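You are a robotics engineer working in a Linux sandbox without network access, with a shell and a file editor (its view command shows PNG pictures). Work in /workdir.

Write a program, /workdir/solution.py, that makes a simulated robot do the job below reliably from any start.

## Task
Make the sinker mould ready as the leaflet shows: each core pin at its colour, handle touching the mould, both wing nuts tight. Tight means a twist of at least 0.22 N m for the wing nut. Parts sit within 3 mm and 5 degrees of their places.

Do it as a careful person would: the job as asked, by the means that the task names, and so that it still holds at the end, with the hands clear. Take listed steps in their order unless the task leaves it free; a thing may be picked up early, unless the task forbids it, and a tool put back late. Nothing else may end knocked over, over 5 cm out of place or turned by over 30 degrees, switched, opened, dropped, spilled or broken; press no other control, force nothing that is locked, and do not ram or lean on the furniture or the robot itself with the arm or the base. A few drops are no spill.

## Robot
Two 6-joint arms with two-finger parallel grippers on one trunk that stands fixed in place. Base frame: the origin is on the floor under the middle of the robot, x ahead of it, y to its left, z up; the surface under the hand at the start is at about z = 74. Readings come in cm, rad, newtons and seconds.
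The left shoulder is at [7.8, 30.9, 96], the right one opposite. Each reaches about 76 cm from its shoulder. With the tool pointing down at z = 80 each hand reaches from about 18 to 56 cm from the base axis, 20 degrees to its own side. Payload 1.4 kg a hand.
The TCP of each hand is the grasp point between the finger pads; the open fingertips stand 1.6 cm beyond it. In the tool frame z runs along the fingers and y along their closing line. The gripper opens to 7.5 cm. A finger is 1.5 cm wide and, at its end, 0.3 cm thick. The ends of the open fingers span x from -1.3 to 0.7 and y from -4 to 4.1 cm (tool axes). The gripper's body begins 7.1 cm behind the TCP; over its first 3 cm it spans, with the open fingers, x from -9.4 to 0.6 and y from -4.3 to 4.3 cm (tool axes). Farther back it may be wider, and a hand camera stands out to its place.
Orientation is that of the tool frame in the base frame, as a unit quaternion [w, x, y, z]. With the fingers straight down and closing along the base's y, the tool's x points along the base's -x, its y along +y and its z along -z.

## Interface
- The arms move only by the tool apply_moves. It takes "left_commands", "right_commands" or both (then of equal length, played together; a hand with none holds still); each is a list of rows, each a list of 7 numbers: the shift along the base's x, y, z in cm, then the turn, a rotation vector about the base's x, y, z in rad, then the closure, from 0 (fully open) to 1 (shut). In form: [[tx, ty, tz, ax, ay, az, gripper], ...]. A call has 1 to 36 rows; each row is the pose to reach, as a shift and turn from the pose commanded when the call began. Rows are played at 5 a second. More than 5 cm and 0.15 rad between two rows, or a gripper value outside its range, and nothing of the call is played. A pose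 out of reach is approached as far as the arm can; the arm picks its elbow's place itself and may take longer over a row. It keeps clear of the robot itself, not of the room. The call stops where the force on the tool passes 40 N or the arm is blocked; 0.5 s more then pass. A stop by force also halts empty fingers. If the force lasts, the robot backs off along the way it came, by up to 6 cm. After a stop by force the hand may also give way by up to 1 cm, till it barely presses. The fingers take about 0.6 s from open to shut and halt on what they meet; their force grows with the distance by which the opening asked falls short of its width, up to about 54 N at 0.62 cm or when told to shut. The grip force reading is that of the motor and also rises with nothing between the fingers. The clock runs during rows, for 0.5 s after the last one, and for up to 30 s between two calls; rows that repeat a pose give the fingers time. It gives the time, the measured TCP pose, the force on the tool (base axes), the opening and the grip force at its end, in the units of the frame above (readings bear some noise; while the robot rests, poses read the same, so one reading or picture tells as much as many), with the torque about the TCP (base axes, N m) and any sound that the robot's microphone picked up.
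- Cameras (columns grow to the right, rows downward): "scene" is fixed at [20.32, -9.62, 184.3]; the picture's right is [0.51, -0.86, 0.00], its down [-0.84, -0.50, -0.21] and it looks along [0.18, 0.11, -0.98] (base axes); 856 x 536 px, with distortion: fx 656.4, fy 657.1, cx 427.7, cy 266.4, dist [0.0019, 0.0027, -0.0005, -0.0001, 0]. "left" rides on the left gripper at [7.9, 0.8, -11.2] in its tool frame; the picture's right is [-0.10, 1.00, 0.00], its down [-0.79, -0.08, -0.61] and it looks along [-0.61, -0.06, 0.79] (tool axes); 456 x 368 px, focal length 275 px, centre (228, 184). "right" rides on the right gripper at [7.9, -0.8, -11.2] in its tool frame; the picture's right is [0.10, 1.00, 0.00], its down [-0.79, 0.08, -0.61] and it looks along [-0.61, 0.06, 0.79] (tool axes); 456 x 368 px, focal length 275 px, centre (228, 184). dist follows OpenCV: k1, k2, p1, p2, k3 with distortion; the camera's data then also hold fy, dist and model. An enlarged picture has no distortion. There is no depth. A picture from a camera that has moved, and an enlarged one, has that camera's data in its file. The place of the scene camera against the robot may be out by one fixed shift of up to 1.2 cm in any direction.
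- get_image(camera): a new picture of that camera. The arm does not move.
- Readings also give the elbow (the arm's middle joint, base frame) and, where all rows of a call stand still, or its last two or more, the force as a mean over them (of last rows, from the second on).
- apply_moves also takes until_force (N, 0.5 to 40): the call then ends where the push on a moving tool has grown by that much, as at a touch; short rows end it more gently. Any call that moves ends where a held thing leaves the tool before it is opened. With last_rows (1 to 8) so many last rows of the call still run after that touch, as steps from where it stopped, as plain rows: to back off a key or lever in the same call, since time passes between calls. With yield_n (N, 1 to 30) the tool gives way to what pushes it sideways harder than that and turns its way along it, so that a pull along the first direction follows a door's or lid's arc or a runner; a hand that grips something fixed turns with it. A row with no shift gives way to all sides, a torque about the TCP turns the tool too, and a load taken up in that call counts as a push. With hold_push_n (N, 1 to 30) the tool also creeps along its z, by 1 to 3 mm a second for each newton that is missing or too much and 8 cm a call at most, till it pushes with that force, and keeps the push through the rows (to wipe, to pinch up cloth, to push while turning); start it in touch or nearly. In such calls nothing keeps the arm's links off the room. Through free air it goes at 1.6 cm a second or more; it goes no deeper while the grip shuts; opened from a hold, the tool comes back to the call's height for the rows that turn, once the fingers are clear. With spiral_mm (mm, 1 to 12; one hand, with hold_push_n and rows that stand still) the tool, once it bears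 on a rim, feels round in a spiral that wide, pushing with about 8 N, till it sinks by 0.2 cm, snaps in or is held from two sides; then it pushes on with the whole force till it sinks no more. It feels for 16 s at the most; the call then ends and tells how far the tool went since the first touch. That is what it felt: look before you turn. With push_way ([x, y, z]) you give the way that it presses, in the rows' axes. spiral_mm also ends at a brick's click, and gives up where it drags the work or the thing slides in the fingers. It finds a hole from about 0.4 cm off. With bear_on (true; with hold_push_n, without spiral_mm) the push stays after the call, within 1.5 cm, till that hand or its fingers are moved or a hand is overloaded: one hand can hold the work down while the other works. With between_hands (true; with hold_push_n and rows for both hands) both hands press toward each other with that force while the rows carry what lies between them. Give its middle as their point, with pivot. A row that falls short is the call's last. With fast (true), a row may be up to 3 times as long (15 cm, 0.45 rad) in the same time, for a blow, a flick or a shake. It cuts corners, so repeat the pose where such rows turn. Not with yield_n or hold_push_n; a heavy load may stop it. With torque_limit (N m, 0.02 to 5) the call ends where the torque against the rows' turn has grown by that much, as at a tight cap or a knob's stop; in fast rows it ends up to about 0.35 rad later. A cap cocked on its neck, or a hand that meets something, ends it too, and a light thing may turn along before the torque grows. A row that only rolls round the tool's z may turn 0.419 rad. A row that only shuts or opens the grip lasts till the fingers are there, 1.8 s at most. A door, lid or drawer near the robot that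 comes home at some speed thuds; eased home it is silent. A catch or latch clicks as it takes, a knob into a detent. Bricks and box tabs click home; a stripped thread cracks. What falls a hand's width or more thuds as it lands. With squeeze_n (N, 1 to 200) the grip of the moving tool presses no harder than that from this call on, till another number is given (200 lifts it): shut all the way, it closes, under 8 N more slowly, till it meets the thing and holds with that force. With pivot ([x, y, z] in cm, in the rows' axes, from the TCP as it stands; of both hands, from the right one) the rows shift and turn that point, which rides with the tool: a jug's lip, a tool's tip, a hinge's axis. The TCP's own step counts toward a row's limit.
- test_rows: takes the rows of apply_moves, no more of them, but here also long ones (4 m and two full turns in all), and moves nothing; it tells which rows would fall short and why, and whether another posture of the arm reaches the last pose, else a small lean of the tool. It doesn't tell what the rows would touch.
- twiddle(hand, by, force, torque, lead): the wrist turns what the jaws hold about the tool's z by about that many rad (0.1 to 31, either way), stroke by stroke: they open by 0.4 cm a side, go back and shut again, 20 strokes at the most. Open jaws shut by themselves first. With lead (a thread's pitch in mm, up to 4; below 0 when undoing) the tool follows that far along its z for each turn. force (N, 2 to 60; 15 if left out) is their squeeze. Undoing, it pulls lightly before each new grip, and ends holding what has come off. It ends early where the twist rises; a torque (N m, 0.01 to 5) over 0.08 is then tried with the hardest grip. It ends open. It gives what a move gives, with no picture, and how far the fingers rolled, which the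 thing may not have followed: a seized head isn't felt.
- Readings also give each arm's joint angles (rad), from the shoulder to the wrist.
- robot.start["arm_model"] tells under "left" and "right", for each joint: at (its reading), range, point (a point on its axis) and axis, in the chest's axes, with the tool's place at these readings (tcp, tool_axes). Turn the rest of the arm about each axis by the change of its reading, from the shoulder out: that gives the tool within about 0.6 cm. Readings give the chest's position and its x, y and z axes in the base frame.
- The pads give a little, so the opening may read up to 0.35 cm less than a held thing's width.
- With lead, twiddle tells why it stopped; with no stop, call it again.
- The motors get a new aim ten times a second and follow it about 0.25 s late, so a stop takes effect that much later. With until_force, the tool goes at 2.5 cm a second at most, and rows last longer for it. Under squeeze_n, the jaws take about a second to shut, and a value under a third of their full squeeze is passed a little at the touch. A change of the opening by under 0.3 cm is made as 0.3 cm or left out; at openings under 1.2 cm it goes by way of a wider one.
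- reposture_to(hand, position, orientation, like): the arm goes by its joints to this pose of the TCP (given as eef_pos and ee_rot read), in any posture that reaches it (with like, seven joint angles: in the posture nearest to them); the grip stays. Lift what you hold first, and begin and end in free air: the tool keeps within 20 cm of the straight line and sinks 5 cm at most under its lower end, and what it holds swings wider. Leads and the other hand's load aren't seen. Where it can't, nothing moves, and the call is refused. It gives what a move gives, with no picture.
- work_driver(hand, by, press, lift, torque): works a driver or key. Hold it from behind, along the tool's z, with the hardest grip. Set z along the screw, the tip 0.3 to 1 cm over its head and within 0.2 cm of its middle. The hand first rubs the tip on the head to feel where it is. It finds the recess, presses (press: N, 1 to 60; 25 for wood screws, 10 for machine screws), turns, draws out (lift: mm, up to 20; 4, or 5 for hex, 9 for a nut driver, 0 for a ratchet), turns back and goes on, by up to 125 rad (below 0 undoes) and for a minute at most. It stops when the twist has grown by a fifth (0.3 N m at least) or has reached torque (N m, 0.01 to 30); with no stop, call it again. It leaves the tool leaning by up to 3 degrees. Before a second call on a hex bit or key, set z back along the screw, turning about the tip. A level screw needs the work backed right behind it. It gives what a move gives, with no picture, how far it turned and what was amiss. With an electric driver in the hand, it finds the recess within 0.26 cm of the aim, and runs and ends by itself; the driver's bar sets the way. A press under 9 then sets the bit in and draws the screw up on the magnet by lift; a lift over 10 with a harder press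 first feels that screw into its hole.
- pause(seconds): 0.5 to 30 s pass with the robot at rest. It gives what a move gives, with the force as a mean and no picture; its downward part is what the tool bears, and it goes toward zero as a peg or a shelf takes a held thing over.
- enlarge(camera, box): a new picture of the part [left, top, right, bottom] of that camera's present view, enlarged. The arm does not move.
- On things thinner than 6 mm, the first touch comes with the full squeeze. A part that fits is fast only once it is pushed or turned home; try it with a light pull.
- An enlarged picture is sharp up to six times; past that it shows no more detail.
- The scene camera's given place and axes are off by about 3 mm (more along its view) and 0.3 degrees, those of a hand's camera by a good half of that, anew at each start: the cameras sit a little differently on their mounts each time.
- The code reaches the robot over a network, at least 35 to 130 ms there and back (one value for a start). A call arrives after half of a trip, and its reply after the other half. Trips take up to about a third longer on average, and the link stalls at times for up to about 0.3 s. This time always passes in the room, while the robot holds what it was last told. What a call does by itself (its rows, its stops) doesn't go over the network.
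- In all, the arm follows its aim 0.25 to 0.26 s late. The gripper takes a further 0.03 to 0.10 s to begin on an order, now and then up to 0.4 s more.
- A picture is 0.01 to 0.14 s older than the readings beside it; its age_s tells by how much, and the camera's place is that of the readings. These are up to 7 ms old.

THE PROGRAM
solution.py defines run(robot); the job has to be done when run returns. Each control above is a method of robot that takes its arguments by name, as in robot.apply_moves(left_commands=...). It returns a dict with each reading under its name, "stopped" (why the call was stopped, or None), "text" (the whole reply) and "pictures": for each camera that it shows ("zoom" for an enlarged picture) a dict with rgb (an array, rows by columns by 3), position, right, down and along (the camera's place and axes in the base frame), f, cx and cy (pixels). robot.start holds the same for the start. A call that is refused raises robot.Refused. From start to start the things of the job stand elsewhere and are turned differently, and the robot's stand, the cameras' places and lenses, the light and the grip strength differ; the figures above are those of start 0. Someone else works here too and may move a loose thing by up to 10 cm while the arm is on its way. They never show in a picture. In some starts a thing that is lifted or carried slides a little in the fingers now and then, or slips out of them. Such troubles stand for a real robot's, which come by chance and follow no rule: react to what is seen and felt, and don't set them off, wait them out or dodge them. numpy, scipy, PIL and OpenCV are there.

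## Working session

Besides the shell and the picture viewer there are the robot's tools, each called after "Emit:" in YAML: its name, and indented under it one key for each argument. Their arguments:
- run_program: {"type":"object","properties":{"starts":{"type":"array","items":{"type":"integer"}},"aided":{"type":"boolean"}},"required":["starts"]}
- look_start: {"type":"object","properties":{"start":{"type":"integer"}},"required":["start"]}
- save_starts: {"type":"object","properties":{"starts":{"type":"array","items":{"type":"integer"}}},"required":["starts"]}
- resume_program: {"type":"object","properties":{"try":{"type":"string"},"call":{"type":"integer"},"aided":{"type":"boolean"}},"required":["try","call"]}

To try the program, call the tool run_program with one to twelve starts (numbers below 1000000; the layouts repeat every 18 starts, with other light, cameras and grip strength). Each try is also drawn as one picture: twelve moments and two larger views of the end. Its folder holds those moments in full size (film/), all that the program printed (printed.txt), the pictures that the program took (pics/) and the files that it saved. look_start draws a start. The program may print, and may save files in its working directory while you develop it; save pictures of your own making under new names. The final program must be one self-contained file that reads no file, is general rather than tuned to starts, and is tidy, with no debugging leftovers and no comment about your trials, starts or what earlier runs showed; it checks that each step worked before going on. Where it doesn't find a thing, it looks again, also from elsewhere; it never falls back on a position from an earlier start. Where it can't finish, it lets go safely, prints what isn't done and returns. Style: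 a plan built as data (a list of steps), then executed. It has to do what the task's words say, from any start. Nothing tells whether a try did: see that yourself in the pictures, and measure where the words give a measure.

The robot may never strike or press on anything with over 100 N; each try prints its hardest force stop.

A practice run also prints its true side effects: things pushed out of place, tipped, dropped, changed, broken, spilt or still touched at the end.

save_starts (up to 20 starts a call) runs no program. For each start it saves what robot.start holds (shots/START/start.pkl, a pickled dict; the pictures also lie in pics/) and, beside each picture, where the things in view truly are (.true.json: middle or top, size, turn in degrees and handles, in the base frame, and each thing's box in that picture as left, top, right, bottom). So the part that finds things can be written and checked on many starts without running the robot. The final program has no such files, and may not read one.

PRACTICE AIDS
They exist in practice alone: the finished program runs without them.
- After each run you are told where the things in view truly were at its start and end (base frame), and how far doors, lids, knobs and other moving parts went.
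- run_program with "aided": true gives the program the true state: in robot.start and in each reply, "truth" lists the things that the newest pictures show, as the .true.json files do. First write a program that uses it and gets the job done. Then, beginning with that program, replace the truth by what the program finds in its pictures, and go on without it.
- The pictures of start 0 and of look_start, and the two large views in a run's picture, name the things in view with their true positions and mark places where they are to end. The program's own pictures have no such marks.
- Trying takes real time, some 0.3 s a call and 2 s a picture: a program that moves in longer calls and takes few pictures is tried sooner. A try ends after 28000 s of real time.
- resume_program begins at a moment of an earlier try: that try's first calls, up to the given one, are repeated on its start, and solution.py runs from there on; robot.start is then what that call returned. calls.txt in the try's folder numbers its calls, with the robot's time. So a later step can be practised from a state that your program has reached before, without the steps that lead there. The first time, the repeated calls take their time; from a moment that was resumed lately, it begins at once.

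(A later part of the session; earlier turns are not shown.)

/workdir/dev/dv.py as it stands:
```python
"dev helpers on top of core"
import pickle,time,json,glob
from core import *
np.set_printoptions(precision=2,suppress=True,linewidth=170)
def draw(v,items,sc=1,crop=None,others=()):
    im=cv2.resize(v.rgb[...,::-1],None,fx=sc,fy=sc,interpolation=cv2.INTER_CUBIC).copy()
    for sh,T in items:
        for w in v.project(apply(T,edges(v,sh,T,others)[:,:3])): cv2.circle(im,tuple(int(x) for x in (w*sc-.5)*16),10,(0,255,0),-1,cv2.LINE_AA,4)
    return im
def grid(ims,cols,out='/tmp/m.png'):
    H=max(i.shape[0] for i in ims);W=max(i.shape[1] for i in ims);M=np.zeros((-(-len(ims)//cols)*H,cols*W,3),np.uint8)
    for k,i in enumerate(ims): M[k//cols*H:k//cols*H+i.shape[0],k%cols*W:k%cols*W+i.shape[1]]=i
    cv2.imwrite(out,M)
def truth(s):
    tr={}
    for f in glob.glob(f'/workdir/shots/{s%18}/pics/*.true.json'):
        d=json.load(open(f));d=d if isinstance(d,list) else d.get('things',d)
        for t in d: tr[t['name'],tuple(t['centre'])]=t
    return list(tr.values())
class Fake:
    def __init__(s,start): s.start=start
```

View /workdir/runs/038_start4/film.png

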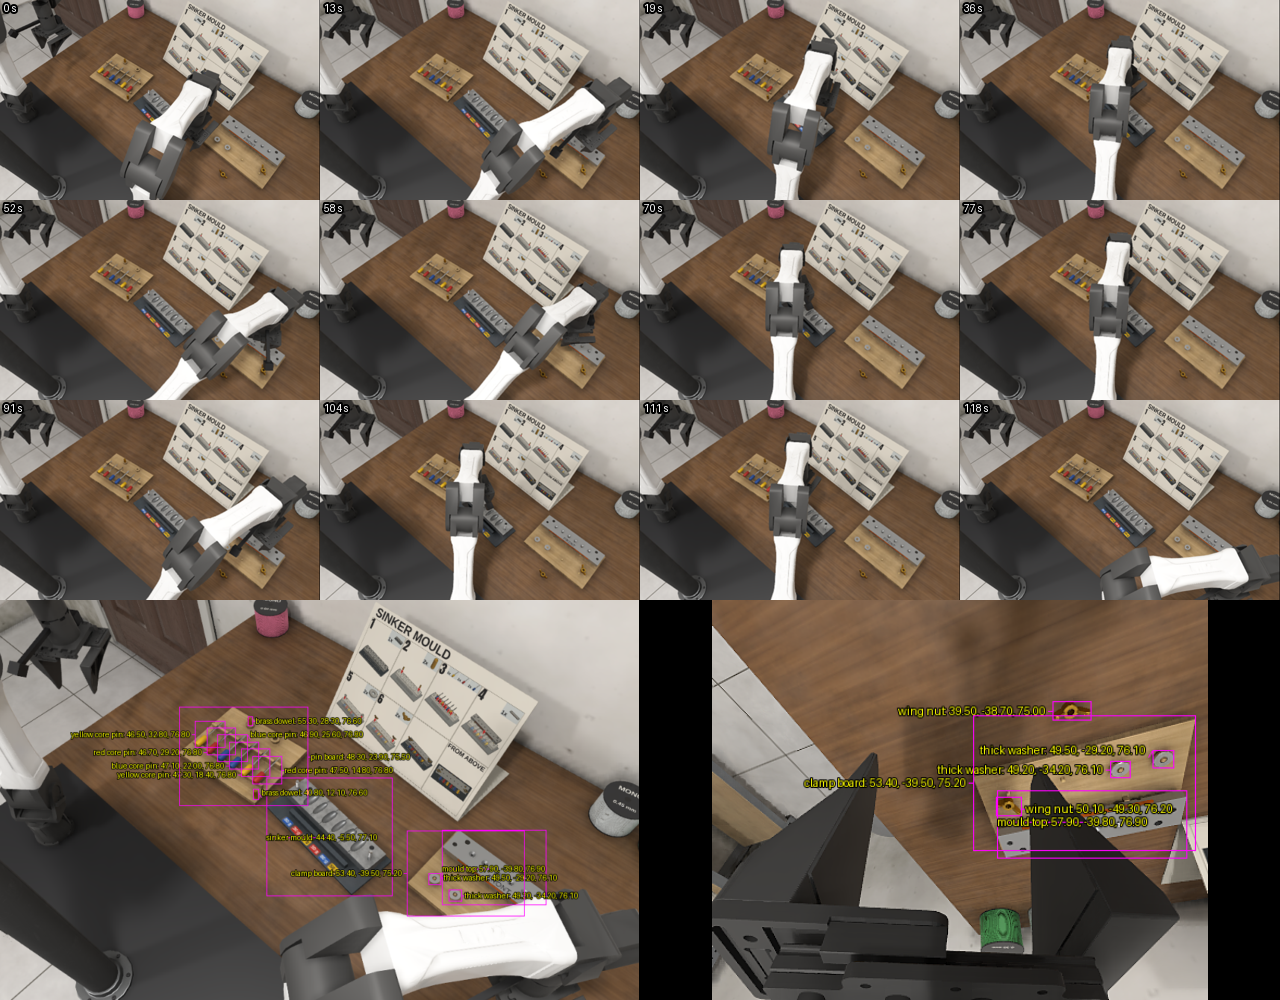

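```bash
cd /workdir/dev; cat pc.py; cat p30_vision.py | sed -n 150,260p; ./r pc.py 038_start4 3 36 38 40
```

```text
"pc.py run cols call... : montage of the pictures taken at (or just before) these calls"
import glob,cv2,sys,os
from dv import grid
d=sorted(glob.glob(f"/workdir/runs/{sys.argv[1]}*"))[0];calls=open(d+'/calls.txt').read().split('\n')
P=sorted((f for f in glob.glob(d+'/pics/*.png') if '/000_' not in f),key=lambda f:int(os.path.basename(f).split('_')[0]))
idx=[i+1 for i,l in enumerate(calls) if 'get_image' in l or 'enlarge' in l][-len(P):];ims=[]
for c in sys.argv[3:]:
    if c[0]=='o':im=cv2.imread(sorted(f for f in glob.glob(d+'/ov/*.jpg') if int(os.path.basename(f)[:4])<=int(c[1:]))[-1])[:,-456:].copy()
    else:
        k=max(i for i,x in enumerate(idx) if x<=int(c));im=cv2.imread(P[k]);cv2.putText(im,str(idx[k]),(3,15),0,.5,(0,255,255),1)
    ims.append(im)
grid(ims,int(sys.argv[2]))
        n = unit(along - u)[:, ::-1] * (1, -1)
        found.append(np.c_[M[:, :3], n * np.where((n * (inward - u)).sum(1) < 0, -1, 1)[:, None], M[:, 15:]])
    for solid in shape.solids:
        if solid.look is not None:
            P, n = outline(view, solid, T)
            free = np.ones(len(P), bool)
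            for other in shape.solids:
                if other is not solid:
                    far = np.linalg.norm(P - own_eye, axis=1) + (1e3 if other.look is solid.look else 0.05)
                    free &= ~other.blocks(own_eye, unit(P - own_eye), far, 0.02)
            found.append(np.c_[P, n, np.tile(solid.look, (len(P), 1)), np.ones(len(P))][free])
    E = np.vstack(found)
    E = E[view.inside(view.project(apply(T, E[:, :3])))]
    for other, frame_of_other in others:
        E = E[~other.blocks(frame_of_other, eye, apply(T, E[:, :3]), 0.07)]
    return E


def contrast(slope, look):
    """How strongly the slopes (point, step, channel) show edges of the points' looks."""
    signed = np.maximum((slope * look[:, None]).sum(-1), 0)
    return np.where(look.any(1)[:, None], signed, np.linalg.norm(slope[..., :3], axis=-1))


def seek(view, u, n, look, reach):
    """For each edge point, the offset along its normal to the best edge within reach, and that edge's strength."""
    step = max(0.5, reach / 12)
    k = np.arange(-reach - 2 * step, reach + 2.01 * step, step)
    along = n[:, ::-1] * (1, -1)
    profile = sum(view.sample(u[:, None] + k[None, :, None] * n[:, None] + j * along[:, None]) for j in (-1.5, 0, 1.5)) / 3
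    m = contrast(profile[:, 2:] - profile[:, :-2], look) / math.sqrt(2 * step)
    k = k[2:-2]
    a, b, c = m[:, :-2], m[:, 1:-1], m[:, 2:]
    score = (b > a) * (b >= c) * b * np.exp(-0.5 * (k / (0.7 * reach)) ** 2)
    best = np.arange(len(u)), score.argmax(1)
    a, b, c = a[best], b[best], c[best]
    return k[best[1]] + step * np.clip(0.5 * (a - c) / np.minimum(a - 2 * b + c, -1e-6), -0.5, 0.5), b * (score[best] > 0)


def motion(view, T, E):
    """How far each edge point moves along its normal, in pixels, for a nudge of T."""
    P = apply(T, E[:, :3])
    X = apply(inv(view.camera), P)
    g = np.c_[E[:, 3:5], -(E[:, 3:5] * X[:, :2]).sum(1) / X[:, 2]] * (view.f / X[:, 2:]) @ view.camera[:3, :3].T
    return np.c_[g, np.cross(P - T[:3, 3], g)]


Fit = namedtuple('Fit', 'T quality count information pull')


def fit(views, shape, T, spread, others=(), reaches=(8, 5, 3, 2, 2), start=None, bloom=0.01):
    """Fits the shape's pose to the views. spread is the covariance of the nudge from T that is thought likely,
    and bloom the pixels by which the shape may look too large or too small all round.

    quality is the share of the edge points that found an edge where they belong; information and pull are the
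    normal equations of the pictures alone, for a nudge of the fitted pose."""
    prior, expected = np.linalg.inv(spread), T
    T = T if start is None else start
    for reach in reaches:
        seen = []
        for view in views:
            E = edges(view, shape, T, others)
            if len(E):
                u = view.project(apply(T, E[:, :3]))
                offset, strength = seek(view, u, E[:, 3:5], E[:, 5:10], reach)
                seen.append((view, E, u + offset[:, None] * E[:, 3:5], strength))
        if not seen:
            return Fit(expected, 0.0, 0, np.zeros((6, 6)), np.zeros(6))
        strength = np.concatenate([s[3] for s in seen])
        weight = np.concatenate([s[1][:, 10] for s in seen])
        outward = np.concatenate([((m - view.project(T[:3, 3])) * E[:, 3:5]).sum(1) for view, E, m, _ in seen])
        outward = outward / max(abs(outward).max(), 1)
        for _ in range(4):
            r = np.concatenate([((m - view.project(apply(T, E[:, :3]))) * E[:, 3:5]).sum(1) for view, E, m, _ in seen])
            J = np.vstack([motion(view, T, E) for view, E, _, _ in seen])
            w = weight * np.minimum(strength / 12, 1) / (1 + (r / (0.35 * reach)) ** 2) ** 2 * min(1, 150 / len(r))
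            K = np.c_[J, bloom * np.ones(len(r)), 10 * bloom * outward, r]
            N = K.T @ (K * w[:, None])
            N = N - N[:, 6:8] @ np.linalg.solve(N[6:8, 6:8] + np.eye(2), N[6:8])
            H, g = N[:6, :6], N[:6, 8]
            step = np.linalg.solve(H + prior, g + prior @ gap(expected, T))
            T, g = nudge(T, step), g - H @ step
    good = (abs(r) < 0.5 * reaches[-1]) & (strength > 4)
    return Fit(T, float(weight @ good / weight.sum()), int(good.sum()), H, g)


def spread_of(shift, turn, R=np.eye(3)):
    """Covariance of a nudge from its standard deviations (cm, degrees) along the axes R."""
    S = np.zeros((6, 6))
    S[:3, :3] = R[:3, :3] @ np.diag(np.ones(3) * np.square(shift)) @ R[:3, :3].T
    S[3:, 3:] = R[:3, :3] @ np.diag(np.ones(3) * np.square(np.radians(turn))) @ R[:3, :3].T
    return S


def slide(view, shape, T, reach, others=(), step=1.0):
    """The pose, shifted across the view by up to reach pixels, at which the shape's edges match best, and a score."""
    E = edges(view, shape, T, others)
    if len(E) < 8:
        return T, 0.0
    E = E[np.linspace(0, len(E) - 1, min(len(E), 120)).astype(int)]
    u = view.project(apply(T, E[:, :3]))
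    k = np.arange(-reach, reach + 0.01, step)
    grid = np.stack(np.meshgrid(k, k), -1).reshape(-1, 2)
    at, across = u[:, None] + grid, E[:, None, 3:5] * max(1.0, 0.75 * step)
    score = E[:, 10] @ np.minimum(contrast(view.sample(at + across) - view.sample(at - across), E[:, 5:10]), 30) / E[:, 10].sum()
    best = (score * (1 - 0.1 * (grid ** 2).sum(1) / reach ** 2)).argmax()
    depth = apply(inv(view.camera), apply(T, E[:, :3]))[:, 2].mean()
    return nudge(T, np.r_[view.camera[:3, :2] @ grid[best] * depth / view.f, 0, 0, 0]), float(score[best])
```

```bash
cd /workdir/dev; cat p60_find.py
```

```text
# ---------------------------------------------------------------- finding things

TABLE_COLOUR, WOOD, STEEL, SLATE, PAPER = (110, 75, 55), (195, 160, 105), (150, 150, 150), (55, 62, 68), (220, 215, 200)


def patch(x, y, z, colour, step=1.6):
    xs, ys = (np.linspace(a, b, max(1, round((b - a) / step))) for a, b in (x, y))
    return [(a, b, z, *colour) for a in xs for b in ys]


def surround(x, y, z):
    """Table top round a rectangle."""
    return sum((patch(a, b, z, TABLE_COLOUR) for a, b in ((x, (y[0], y[0])), (x, (y[1], y[1])), ((x[0], x[0]), y), ((x[1], x[1]), y))), [])


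def rim(x, y, z, colour):
    return [(*p[:3], *colour) for p in surround(x, y, z)]


SKETCHES = {
    'mould': patch((-11.5, 11.5), (-1.8, 1.8), 0, STEEL) + patch((-13, 13), (-5, -5), -2, SLATE) + surround((-15.5, 15.5), (-9.5, 6.5), -3)
    + patch((-13, -10), (-7, -6), -2.2, SLATE, 0.7) + patch((10, 13), (-7, -6), -2.2, SLATE, 0.7),
    'pin board': rim((-11, 11), (-8.5, 8.5), BOARD, WOOD) + patch((-9, 9), (4.5, 5), BOARD, WOOD) + surround((-13.3, 13.3), (-11, 11.5), 0),
    'clamp board': patch((-12.5, 12.5), (-7.5, -1), BOARD, WOOD, 2.2) + patch((-11.8, 11.8), (2.7, 6.3), 3.6, STEEL)
    + surround((-15, 15), (-10, 12), 0),
    'leaflet': [(x, *(up * SHEET)[1:], *(PAPER if abs(x) < 21 and up > 0 else TABLE_COLOUR))
                for up in (-1.5, 1.5, 4) for x in (*range(-20, 21, 4), -22.5, 22.5, -24, 24)],
    'top': patch((-11.8, 11.8), (-1.8, 1.8), TOP_THICK, STEEL) + surround((-14.5, 14.5), (-4.8, 4.8), TOP_THICK)}


def tone(rgb):
    """Brightness and two hues, on scales that the light does not change."""
    r, g, b = np.moveaxis(np.log(np.asarray(rgb, np.float32) + 12), -1, 0)
    return np.stack([0.5 * g, b - r, g - r], -1)


def sketch_search(view, hidden, sketch, z, allowed, swing=40):
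    """The score and the likeliest place of a large thing, by a sketch of its colours.

    allowed(x, y) tells where it may be, and it is turned from square by up to swing degrees."""
    sketch, step = np.array(sketch, float), 0.8
    want, layers, margin = tone(sketch[:, 3:]), {}, int(np.hypot(*sketch.T[:2]).max() / step) + 2
    xs, ys = (np.arange(a - margin * step, b + margin * step, step) for a, b in ((19, 88), (-65, 65)))
    want -= want.mean(0)
    for level in np.unique(sketch[:, 2]):
        u = view.project(np.stack(np.broadcast_arrays(xs[:, None], ys, z + level), -1))
        shown = view.inside(u) * (cv2.remap(hidden, u.astype(np.float32), None, cv2.INTER_NEAREST) == 0)
        seen = tone(cv2.blur(view.sample(u)[..., :3], (2, 2))) * shown[..., None]
        layers[level] = np.dstack([seen, (seen ** 2).sum(-1), shown]).astype(np.float32)
    found, room = [], allowed(xs[margin:-margin, None], ys[margin:-margin])
    for yaw in np.radians(np.arange(-swing, swing + 1, 4) - 90):
        cells = np.round(apply(flat(0, 0, 0, yaw), sketch[:, :3])[:, :2] / step).astype(int) + margin
        total = both = 0
        for (i, j), level, colour in zip(cells, sketch[:, 2], want):
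            part = layers[level][i:len(xs) - 2 * margin + i, j:len(ys) - 2 * margin + j]
            total, both = total + part, both + np.dstack([part[..., :3] @ colour, part[..., 4:] * colour])
        n = np.maximum(total[..., 4], 1)
        together = both[..., 0] - (total[..., :3] * both[..., 1:]).sum(-1) / n
        score = (2 * together - 0.6 * (total[..., 3] - (total[..., :3] ** 2).sum(-1) / n)) / (want ** 2).sum()
        i, j = np.unravel_index(np.where(room, score, -9).argmax(), score.shape)
        found.append((float(score[i, j]), flat(xs[i + margin], ys[j + margin], z, yaw)))
    return max(found, key=lambda f: f[0])


def silhouette(view, shape, T, scale=1.0):
    """A mask of where the shape shows."""
    mask = np.zeros((view.size[::-1] * scale).astype(int), np.uint8)
    for solid in shape.solids:
        X = apply(inv(view.camera) @ T, solid.points)
        u = np.clip(view.centre + view.f * X[:, :2] / np.maximum(X[:, 2:], 0.3), -1e4, 1e4)
        cv2.fillConvexPoly(mask, cv2.convexHull(np.int32((u * scale - 0.5) * 8)), 1, cv2.LINE_8, 3)
    return mask


class Fixture:
    """Something that stands flat on the table, and whose place is part of the belief."""

    def __init__(self, belief, name, shape, z):
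        self.belief, self.name, self.shape, self.z = belief, name, shape, z
        self.found = self.closed = False
        self.place = belief.add(np.zeros(3), [20, 20, 0.5])

    @property
    def T(self):
        x, y, yaw = self.belief.x[self.place]
        return flat(x, y, self.z, yaw)

    def forget(self, T, sigma=vec(10, 10, 0.3)):
        """Starts afresh from a rough place."""
        self.belief.fade(self.place, 0, sigma)
        self.belief.x[self.place] = T[0, 3], T[1, 3], yaw_of(T)

    def appearance(self, arm, assumed):
        """Where it should appear to the arm's camera, if that is drawn at an assumed frame; and its slope."""
        camera, A = arm.camera_slope()
        T, shift = self.T, assumed @ inv(camera)
        A = -carried(T[:3, 3] - camera[:3, 3]) @ A
        A[[0, 1, 5], range(self.place.start, self.place.stop)] = 1
        return shift @ T, turned_by(shift) @ A

    def doubt(self, arm, point):
        """How unsure the camera's pose against this fixture is, as the spread of a thing at a point."""
        T, A = self.appearance(arm, arm.camera())
        A = carried(point - T[:3, 3]) @ A
        return A @ self.belief.P @ A.T + spread_of(0.04, 0.2)

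    def measure(self, arm, views, others):
        """The best fit in pictures that the arm took from where it is, or None. The search widens while the fit is poor."""
        camera = arm.camera()
        views = [view.moved(camera) for view in views]
        T, A = self.appearance(arm, camera)
        spread = A @ self.belief.P @ A.T + spread_of(0.03, 0.1)
        shape, others = (CLOSED_MOULD, [other for other in others if other[0] is not TOP]) if self.closed else (self.shape, others)
        E = edges(views[0], shape, T, others)
        if len(E) < 40:
            return None

        def search(reach, turn, spread):
            start = slide(views[0], shape, T @ flat(0, 0, 0, rad(turn)), reach, others, max(1.0, reach / 16))[0]
            start = fit(views[:1], shape, T, spread, others, (8, 6, 4, 3), start).T
            return fit(views, shape, T, spread, others, (4, 3, 2), start)

        J = motion(views[0], T, E)
        doubt = math.sqrt(((J @ spread) * J).sum(1).mean())
        best = fit(views, shape, T, spread, others, (4, 3, 2)) if doubt < 2 else None
        if best is None or best.quality < 0.7:
            second = search(np.clip(3 * doubt, 8, 24), 0, spread + spread_of(0.1, 0.2))
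            best = second if best is None or second.quality > best.quality + 0.03 else best
        if (doubt > 4 or best.quality < 0.65) and len(E) > 120:
            wide = [search(reach, turn, spread + spread_of(2, 3)) for reach in (24, 64) for turn in (0, 5, -5)]
            best = max([best] + [f for f in wide if f.quality > 0.85], key=lambda f: f.count * f.quality)
        return best if best.quality > (0.8 if doubt > 4 else 0.55) else None

    def accept(self, arm, fitted):
        """Takes a fit into the belief, which gives way if the fit is far from all that it held likely."""
        camera = arm.camera()
        T, A = self.appearance(arm, camera)
        miss, spread = gap(fitted.T, T), A @ self.belief.P @ A.T + spread_of(0.12, 0.4)
        if miss @ np.linalg.solve(np.eye(6) + fitted.information @ spread, fitted.information @ miss) > 30:
            self.belief.loosen(arm.offset, rad(1.5))
            self.belief.loosen(self.place, vec(norm(miss[:3]), norm(miss[:3]), norm(miss[3:])))
        self.belief.update(lambda: self.appearance(arm, camera), fitted)
        self.found = True


def spots(view, hidden, look):
    """Small patches of a look, as (strength, pixel)."""
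    feature = np.clip(view.feature(look) + 60, 0, 255)
    feature = cv2.GaussianBlur(feature, (0, 0), 1.2) - np.maximum(cv2.medianBlur(feature.astype(np.uint8), 31), 60)
    peaks = np.argwhere((feature >= cv2.dilate(feature, np.ones((13, 13)))) & (feature > 24) & (hidden == 0))
    return [(float(feature[i, j]), vec(j + 0.5, i + 0.5)) for i, j in peaks]


def rings(view, hidden):
    """Grey rings of a washer's size, as (strength, pixel)."""
    found, step, margin = [], 0.18, 8
    for z in (TABLE + 1.2, TABLE + 4.2):
        pixels = view.project(np.stack(np.broadcast_arrays(np.arange(20, 82, step)[:, None], np.arange(-70, 70, step), z), -1))
        shown = view.inside(pixels) & (cv2.remap(hidden, pixels.astype(np.float32), None, cv2.INTER_NEAREST) == 0)
        colours = tone(view.sample(pixels)[..., :3])
        slopes, score = np.gradient(colours, axis=(0, 1)), 0
        for angle in np.arange(16) * math.pi / 8:
            c, s = math.cos(angle), math.sin(angle)
            across, along = (np.linalg.norm(slopes[0] * a + slopes[1] * b, axis=-1) for a, b in ((c, s), (-s, c)))
            edge = np.clip((across - along) / 0.03, -0.5, 1) * shown
            for r, layer in ((1.08, edge), (0.44, 0.5 * edge), (0.76, np.clip(2 * colours[..., 1] + 0.4, -1, 0))):
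                score = score + np.roll(layer, (-round(c * r / step), -round(s * r / step)), (0, 1)) / 16
        peaks = np.argwhere((score >= cv2.dilate(score, np.ones((2 * margin, 2 * margin)))) & (score > 0.7))
        found += [(float(score[i, j]) ** 6, pixels[i, j]) for i, j in peaks]
    return found


def stripes(view, hidden, z):
    """Frames in which the top may lie at about a height, going by the orange streaks that show."""
    feature = np.clip(view.feature(ORANGE) + 60, 0, 255).astype(np.uint8)
    streaks = (feature > cv2.medianBlur(feature, 25) + 18.0) & (hidden == 0)
    count, labels, stats, _ = cv2.connectedComponentsWithStats(streaks.astype(np.uint8))
    found = []
    for label in (i for i in range(1, count) if norm(stats[i, 2:4]) > 40):
        P = view.on_level(np.argwhere(labels == label)[:, ::-1] + 0.5, z + 0.9)[:, :2]
        _, spans, (along, _) = np.linalg.svd(P - P.mean(0), full_matrices=False)
        along = along * np.sign(np.cross(np.r_[along, 0], np.r_[P.mean(0) - view.camera[:2, 3], 0])[2])
        ends = np.sort((P - P.mean(0)) @ along)[[0, -1]]
        if 7 < ends[1] - ends[0] < 24 and spans[0] > 8 * spans[1]:
            start = flat(*P.mean(0), z, math.atan2(along[1], along[0]))
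            found += [start @ frame((x, 2.8, 0)) for x in {round(x) for x in (ends[0] + 9, ends[1] - 9)}]
    return found


def match(view, shape, look, poses, reach):
    """(score, pose) for each pose, shifted across the view by up to reach cm to where the shape suits best."""
    eye = view.camera[:3, 3]
    depth = float((poses[0][:3, 3] - eye) @ view.camera[:3, 2])
    if look is ANY:
        return [slide(view, shape, T, reach * view.f / depth, step=2.0)[::-1] for T in poses]
    scale = min(1.0, 9 * depth / view.f)
    pad = int(9 * reach)
    feature = cv2.resize(view.feature(look), tuple((view.size * scale).astype(int)), interpolation=cv2.INTER_AREA)
    low = float(np.median(feature))
    feature = np.pad(np.clip(feature - low, 0, 0.6 * (feature.max() - low)), pad)
    ranked = []
    for T in poses:
        mask = silhouette(view, shape, T, scale)
        if mask.any():
            x, y, w, h = cv2.boundingRect(cv2.dilate(mask, np.ones((9, 9))))
            window = feature[y:y + h + 2 * pad, x:x + w + 2 * pad]
            covered = cv2.matchTemplate(window, mask[y:y + h, x:x + w].astype(np.float32), cv2.TM_CCORR)
            _, score, _, (i, j) = cv2.minMaxLoc(covered)
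            shift = view.camera[:3, :2] @ vec(i - pad, j - pad) * depth / view.f / scale
            ranked.append((score / math.sqrt(mask.sum()), frame(T[:3, 3] + shift, T)))
    return sorted(ranked, key=lambda r: -r[0])


def paint_at(view, points):
    """The colour that most of these points have, or None."""
    pixels = view.project(points)
    r, g, b = view.sample(pixels[None])[0, :, :3].T + 8
    votes = {'blue': b > 1.35 * r, 'red': r > 2 * g, 'yellow': (g > 2.1 * b) & (r < 1.6 * g)}
    colour = max(votes, key=lambda name: votes[name].sum())
    return colour if (votes[colour] & view.inside(pixels)).mean() > 0.3 else None
```

View /tmp/m.png

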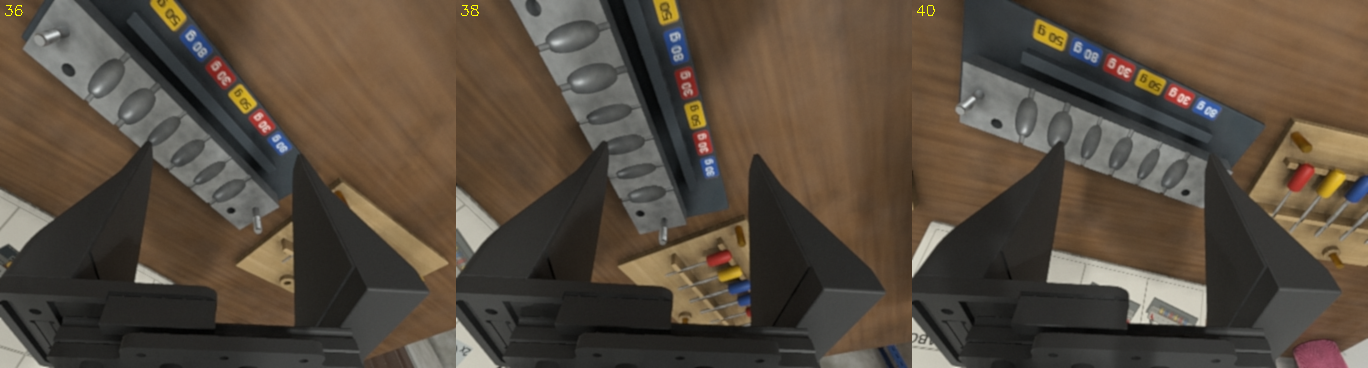

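```bash
cd /workdir/dev; ls /workdir/runs/038_start4/pics | tail -30 | tr '\n' ' '; cat > t32.py <<'EOF'
import cv2,numpy as np
im=cv2.imread('/tmp/m.png')[:,912:]
big=cv2.resize(im[0:140,100:330],None,fx=5,fy=5,interpolation=cv2.INTER_NEAREST)
b,g,r=np.moveaxis(im[0:140,100:330].astype(float)+8,-1,0)
v=np.dstack([b>1.35*r,(g>2.1*b)&(r<1.6*g),r>2*g]).astype(np.uint8)*255
cv2.imwrite('/tmp/m2.png',np.vstack([big,cv2.resize(v,None,fx=5,fy=5,interpolation=cv2.INTER_NEAREST)]))
EOF
python t32.py; grep -n "def label_place" -A6 p40_shapes.py; grep -n "def sample" -A12 p30_vision.py; grep -n "class View" -A25 p30_vision.py
```

```text
035_right.json 035_right.png 038_right.json 038_right.png 040_right.json 040_right.png 043_right.json 043_right.png 045_right.json 045_right.png 047_right.json 047_right.png 050_right.json 050_right.png 062_right.json 062_right.png 065_right.json 065_right.png 067_right.json 067_right.png 070_right.json 070_right.png 072_right.json 072_right.png 074_right.json 074_right.png 077_right.json 077_right.png 079_right.json 079_right.png 14:def label_place(i):
15-    return vec(GROOVES[i], -6.8, -2.18)
16-
17-
18-def make_mould():
19-    """The origin is the middle of the block's upper face."""
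20-    solids = [box((-12.8, 12.8), (-2.8, 2.8), (-2.2, 0)), box((-14, 14), (-7.8, 3.4), (-BLOCK, -2.2)),
119:    def sample(self, pixel):
120-        """The channels at an array (a, b, 2) of picture points."""
121-        at = (pixel - 0.5).astype(np.float32)
122-        return np.stack([cv2.remap(c, at, None, cv2.INTER_LINEAR, borderMode=cv2.BORDER_REPLICATE) for c in self.channels], -1)
123-
124-
125-def outline(view, solid, T, spacing=4.0):
126-    """Points on a convex piece's outline, with the picture's inward normals there."""
127-    u = view.project(apply(T, solid.points))
128-    hull = cv2.convexHull(u.astype(np.float32), returnPoints=False).ravel()
129-    hull = np.r_[hull, hull[0]]
130-    side = np.diff(u[hull], axis=0)
131-    run = np.r_[0, np.cumsum(np.linalg.norm(side, axis=1) + 1e-9)]
84:class View:
85-    """A picture, with the camera's frame in whatever frame the fit is made."""
86-
87-    def __init__(self, picture, camera):
88-        self.rgb, self.f, self.centre = picture['rgb'], picture['f'], vec(picture['cx'], picture['cy'])
89-        self.camera = camera
90-        self.size = vec(*self.rgb.shape[1::-1])
91-        c = cv2.GaussianBlur(self.rgb.astype(np.float32), (0, 0), 0.8)
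92-        r, g, b = cv2.split(c)
93-        wood = float(np.clip(np.median((g[::8, ::8] + 1) / (b[::8, ::8] + 1)), 1.3, 2.0))
94-        self.channels = [r, g, b, 1.5 * (g - wood * b), np.maximum(np.maximum(r, g), b) - np.minimum(np.minimum(r, g), b)]
95-
96-    def moved(self, camera):
97-        other = copy.copy(self)
98-        other.camera = camera
99-        return other
100-
101-    def project(self, P):
102-        X = apply(inv(self.camera), P)
103-        return self.centre + self.f * X[..., :2] / np.maximum(X[..., 2:], 0.1)
104-
105-    def ray(self, pixel):
106-        pixel = np.asarray(pixel, float)
107-        return np.concatenate([(pixel - self.centre) / self.f, np.ones(pixel.shape[:-1] + (1,))], -1) @ self.camera[:3, :3].T
108-
109-    def on_level(self, pixel, z):
```

View /tmp/m2.png

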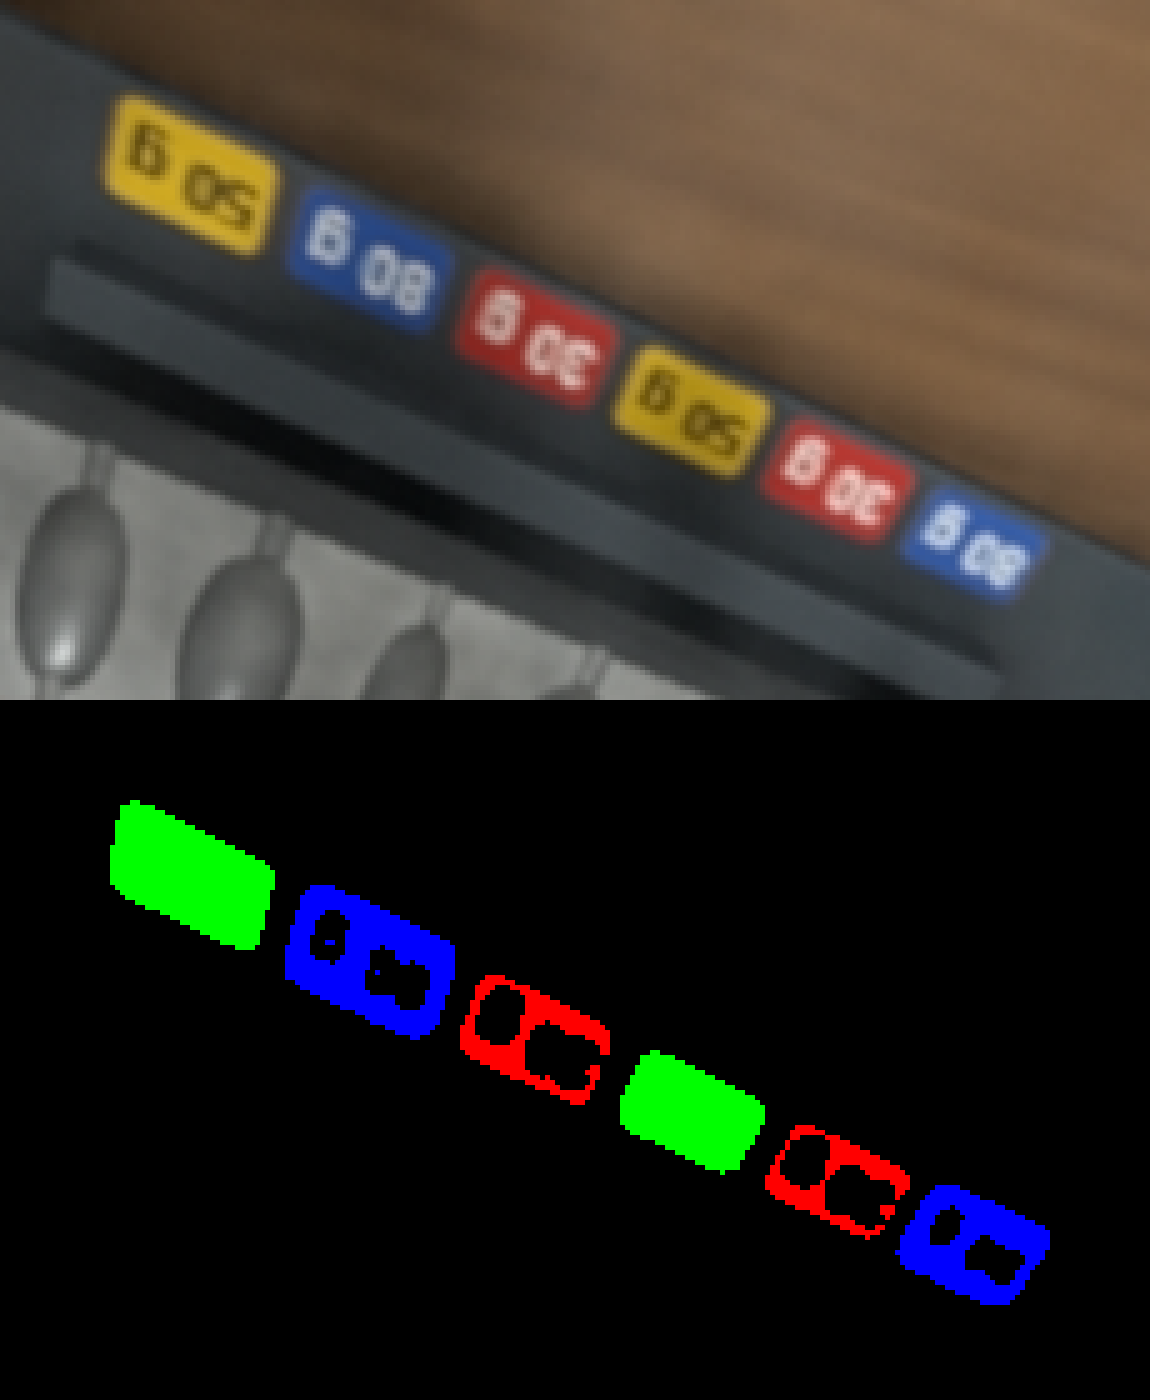

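```bash
cd /workdir/dev; W=260 N=60 ./L 038_start5 50 260 "  (fix)|> pick" | grep -v -E "^\[(1[4-9][0-9]|2[01][0-9]) " ; ./r pc.py 038_start5 4 224 225 227 228 230 231 238 239
```

```text
[51 72s] < locate True cpu 6
[70 87s]   sight q 0.96 n 122 [ 0.01 -0.    0.  ] [-0.6  1.9  0.5] sd [0.04 0.02 0.11]
[71 88s]   sight q 1.00 n 122 [ 0.01 -0.01  0.  ] [ 0.1  1.5 -0.1] sd [0.04 0.01 0.11]
[72 88s]   sight q 0.98 n 124 [ 0.02 -0.01 -0.  ] [-0.  -0.1 -0.2] sd [0.04 0.02 0.11]
[75 90s]   sight q 0.98 n 124 [ 0.02  0.03 -0.01] [ 0.  -0.8  0.2] sd [0.04 0.01 0.11]
[76 90s]   sight q 0.96 n 121 [ 0.02  0.01 -0.  ] [-0.4  0.8 -0. ] sd [0.04 0.01 0.11]
[77 91s]   sight q 0.98 n 121 [0.02 0.01 0.  ] [ 0.2  1.7 -0.4] sd [0.04 0.03 0.1 ]
[80 92s]   sight q 0.90 n 77 [ 0.02 -0.01  0.  ] [-0.2 -0.  -0.3] sd [0.04 0.01 0.05]
[81 92s]   sight q 0.09 n 7 [-0.19  0.11 -0.05] [-0.2 -2.2  0. ] sd [0.06 0.02 0.05]
[81 92s]   sight q 0.25 n 18 [-0.83  0.28 -0.54] [-0.9 -0.1  0.1] sd [0.2  0.08 0.32]
[91 105s] recognise [38.53 36.08 75.09] -> None cpu 4.1
[105 122s] recognise [38.97 35.3  75.11] -> None cpu 4.2
[120 136s] recognise [ 37.13 -48.37  73.95] -> ('nut', array([ 37.49, -48.03,  74.58]), 1, -33) cpu 4.5
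[126 145s] recognise [ 39.54 -38.29  73.95] -> ('nut', array([ 39.93, -38.72,  74.52]), 2, 47) cpu 4.6
[132 151s] recognise [ 52.71 -37.74  75.09] -> ('dowel', array([ 52.39, -34.85,  77.08]), 96, 4) cpu 2.6
[132 151s] < take_stock ['blue', 'red', 'yellow', 'red', 'blue', 'yellow']
   top [ 54.9 -35.9  76.9] tilt 0 yaw -90
   washer [ 45.9 -25.9  76.1] tilt 0 yaw -90
   washer [ 45.9 -30.9  76.1] tilt 0 yaw -90
   dowel [54.4 31.5 76.6] tilt 0 yaw -89
   nut [ 37.5 -48.1  74.6] tilt 1 yaw -33
   nut [ 39.9 -38.7  74.5] tilt 2 yaw 47
   dowel [ 52.4 -34.8  77.1] tilt 96 yaw 4 cpu 45
[132 151s] CHECKPOINT before mould within reach for the dowels
[222 200s]   sight q 0.98 n 66 [-0.   -0.01 -0.08] [-0.1  1.6 -0.1] sd [0.06 0.01 0.08]
[222 200s] < miss dowel [ 0.01 -0.   -0.08][-1.6 -0.3 -0.1] [([-9.82, 1.53, -0.2], 0, 186)] 
[222 200s] CHECKPOINT before right dowel in its hole
[222 216s] < plan_route dowel [ 52.3 -34.8  77.1] tilt 96 yaw 4 right cost 10.1 lean 49 w 1.0 open 3.4 rel 2.4 goal lean 0 goal lean 48 stop None cpu 16
[226 223s]   sight q 0.00 n 0 [0.02 0.02 0.01] [-0.2 -0.1 -0.1] sd [0.12 0.09 0.18]
[226 224s]   sight q 0.00 n 0 [0. 0. 0.] [0. 0. 0.] sd [0.43 0.42 0.46]
[232 230s] recognise [ 52.35 -34.85  77.08] -> ('dowel', array([ 52.39, -32.34,  77.11]), 91, 1) cpu 2.9
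[232 230s] < refind None 
[232 230s] X pick Trouble('the dowel is not where it was')
[232 230s] right dowel in its hole: the dowel is not where it was
[236 232s] < recover None 
[236 232s] CHECKPOINT before right dowel in its hole
```

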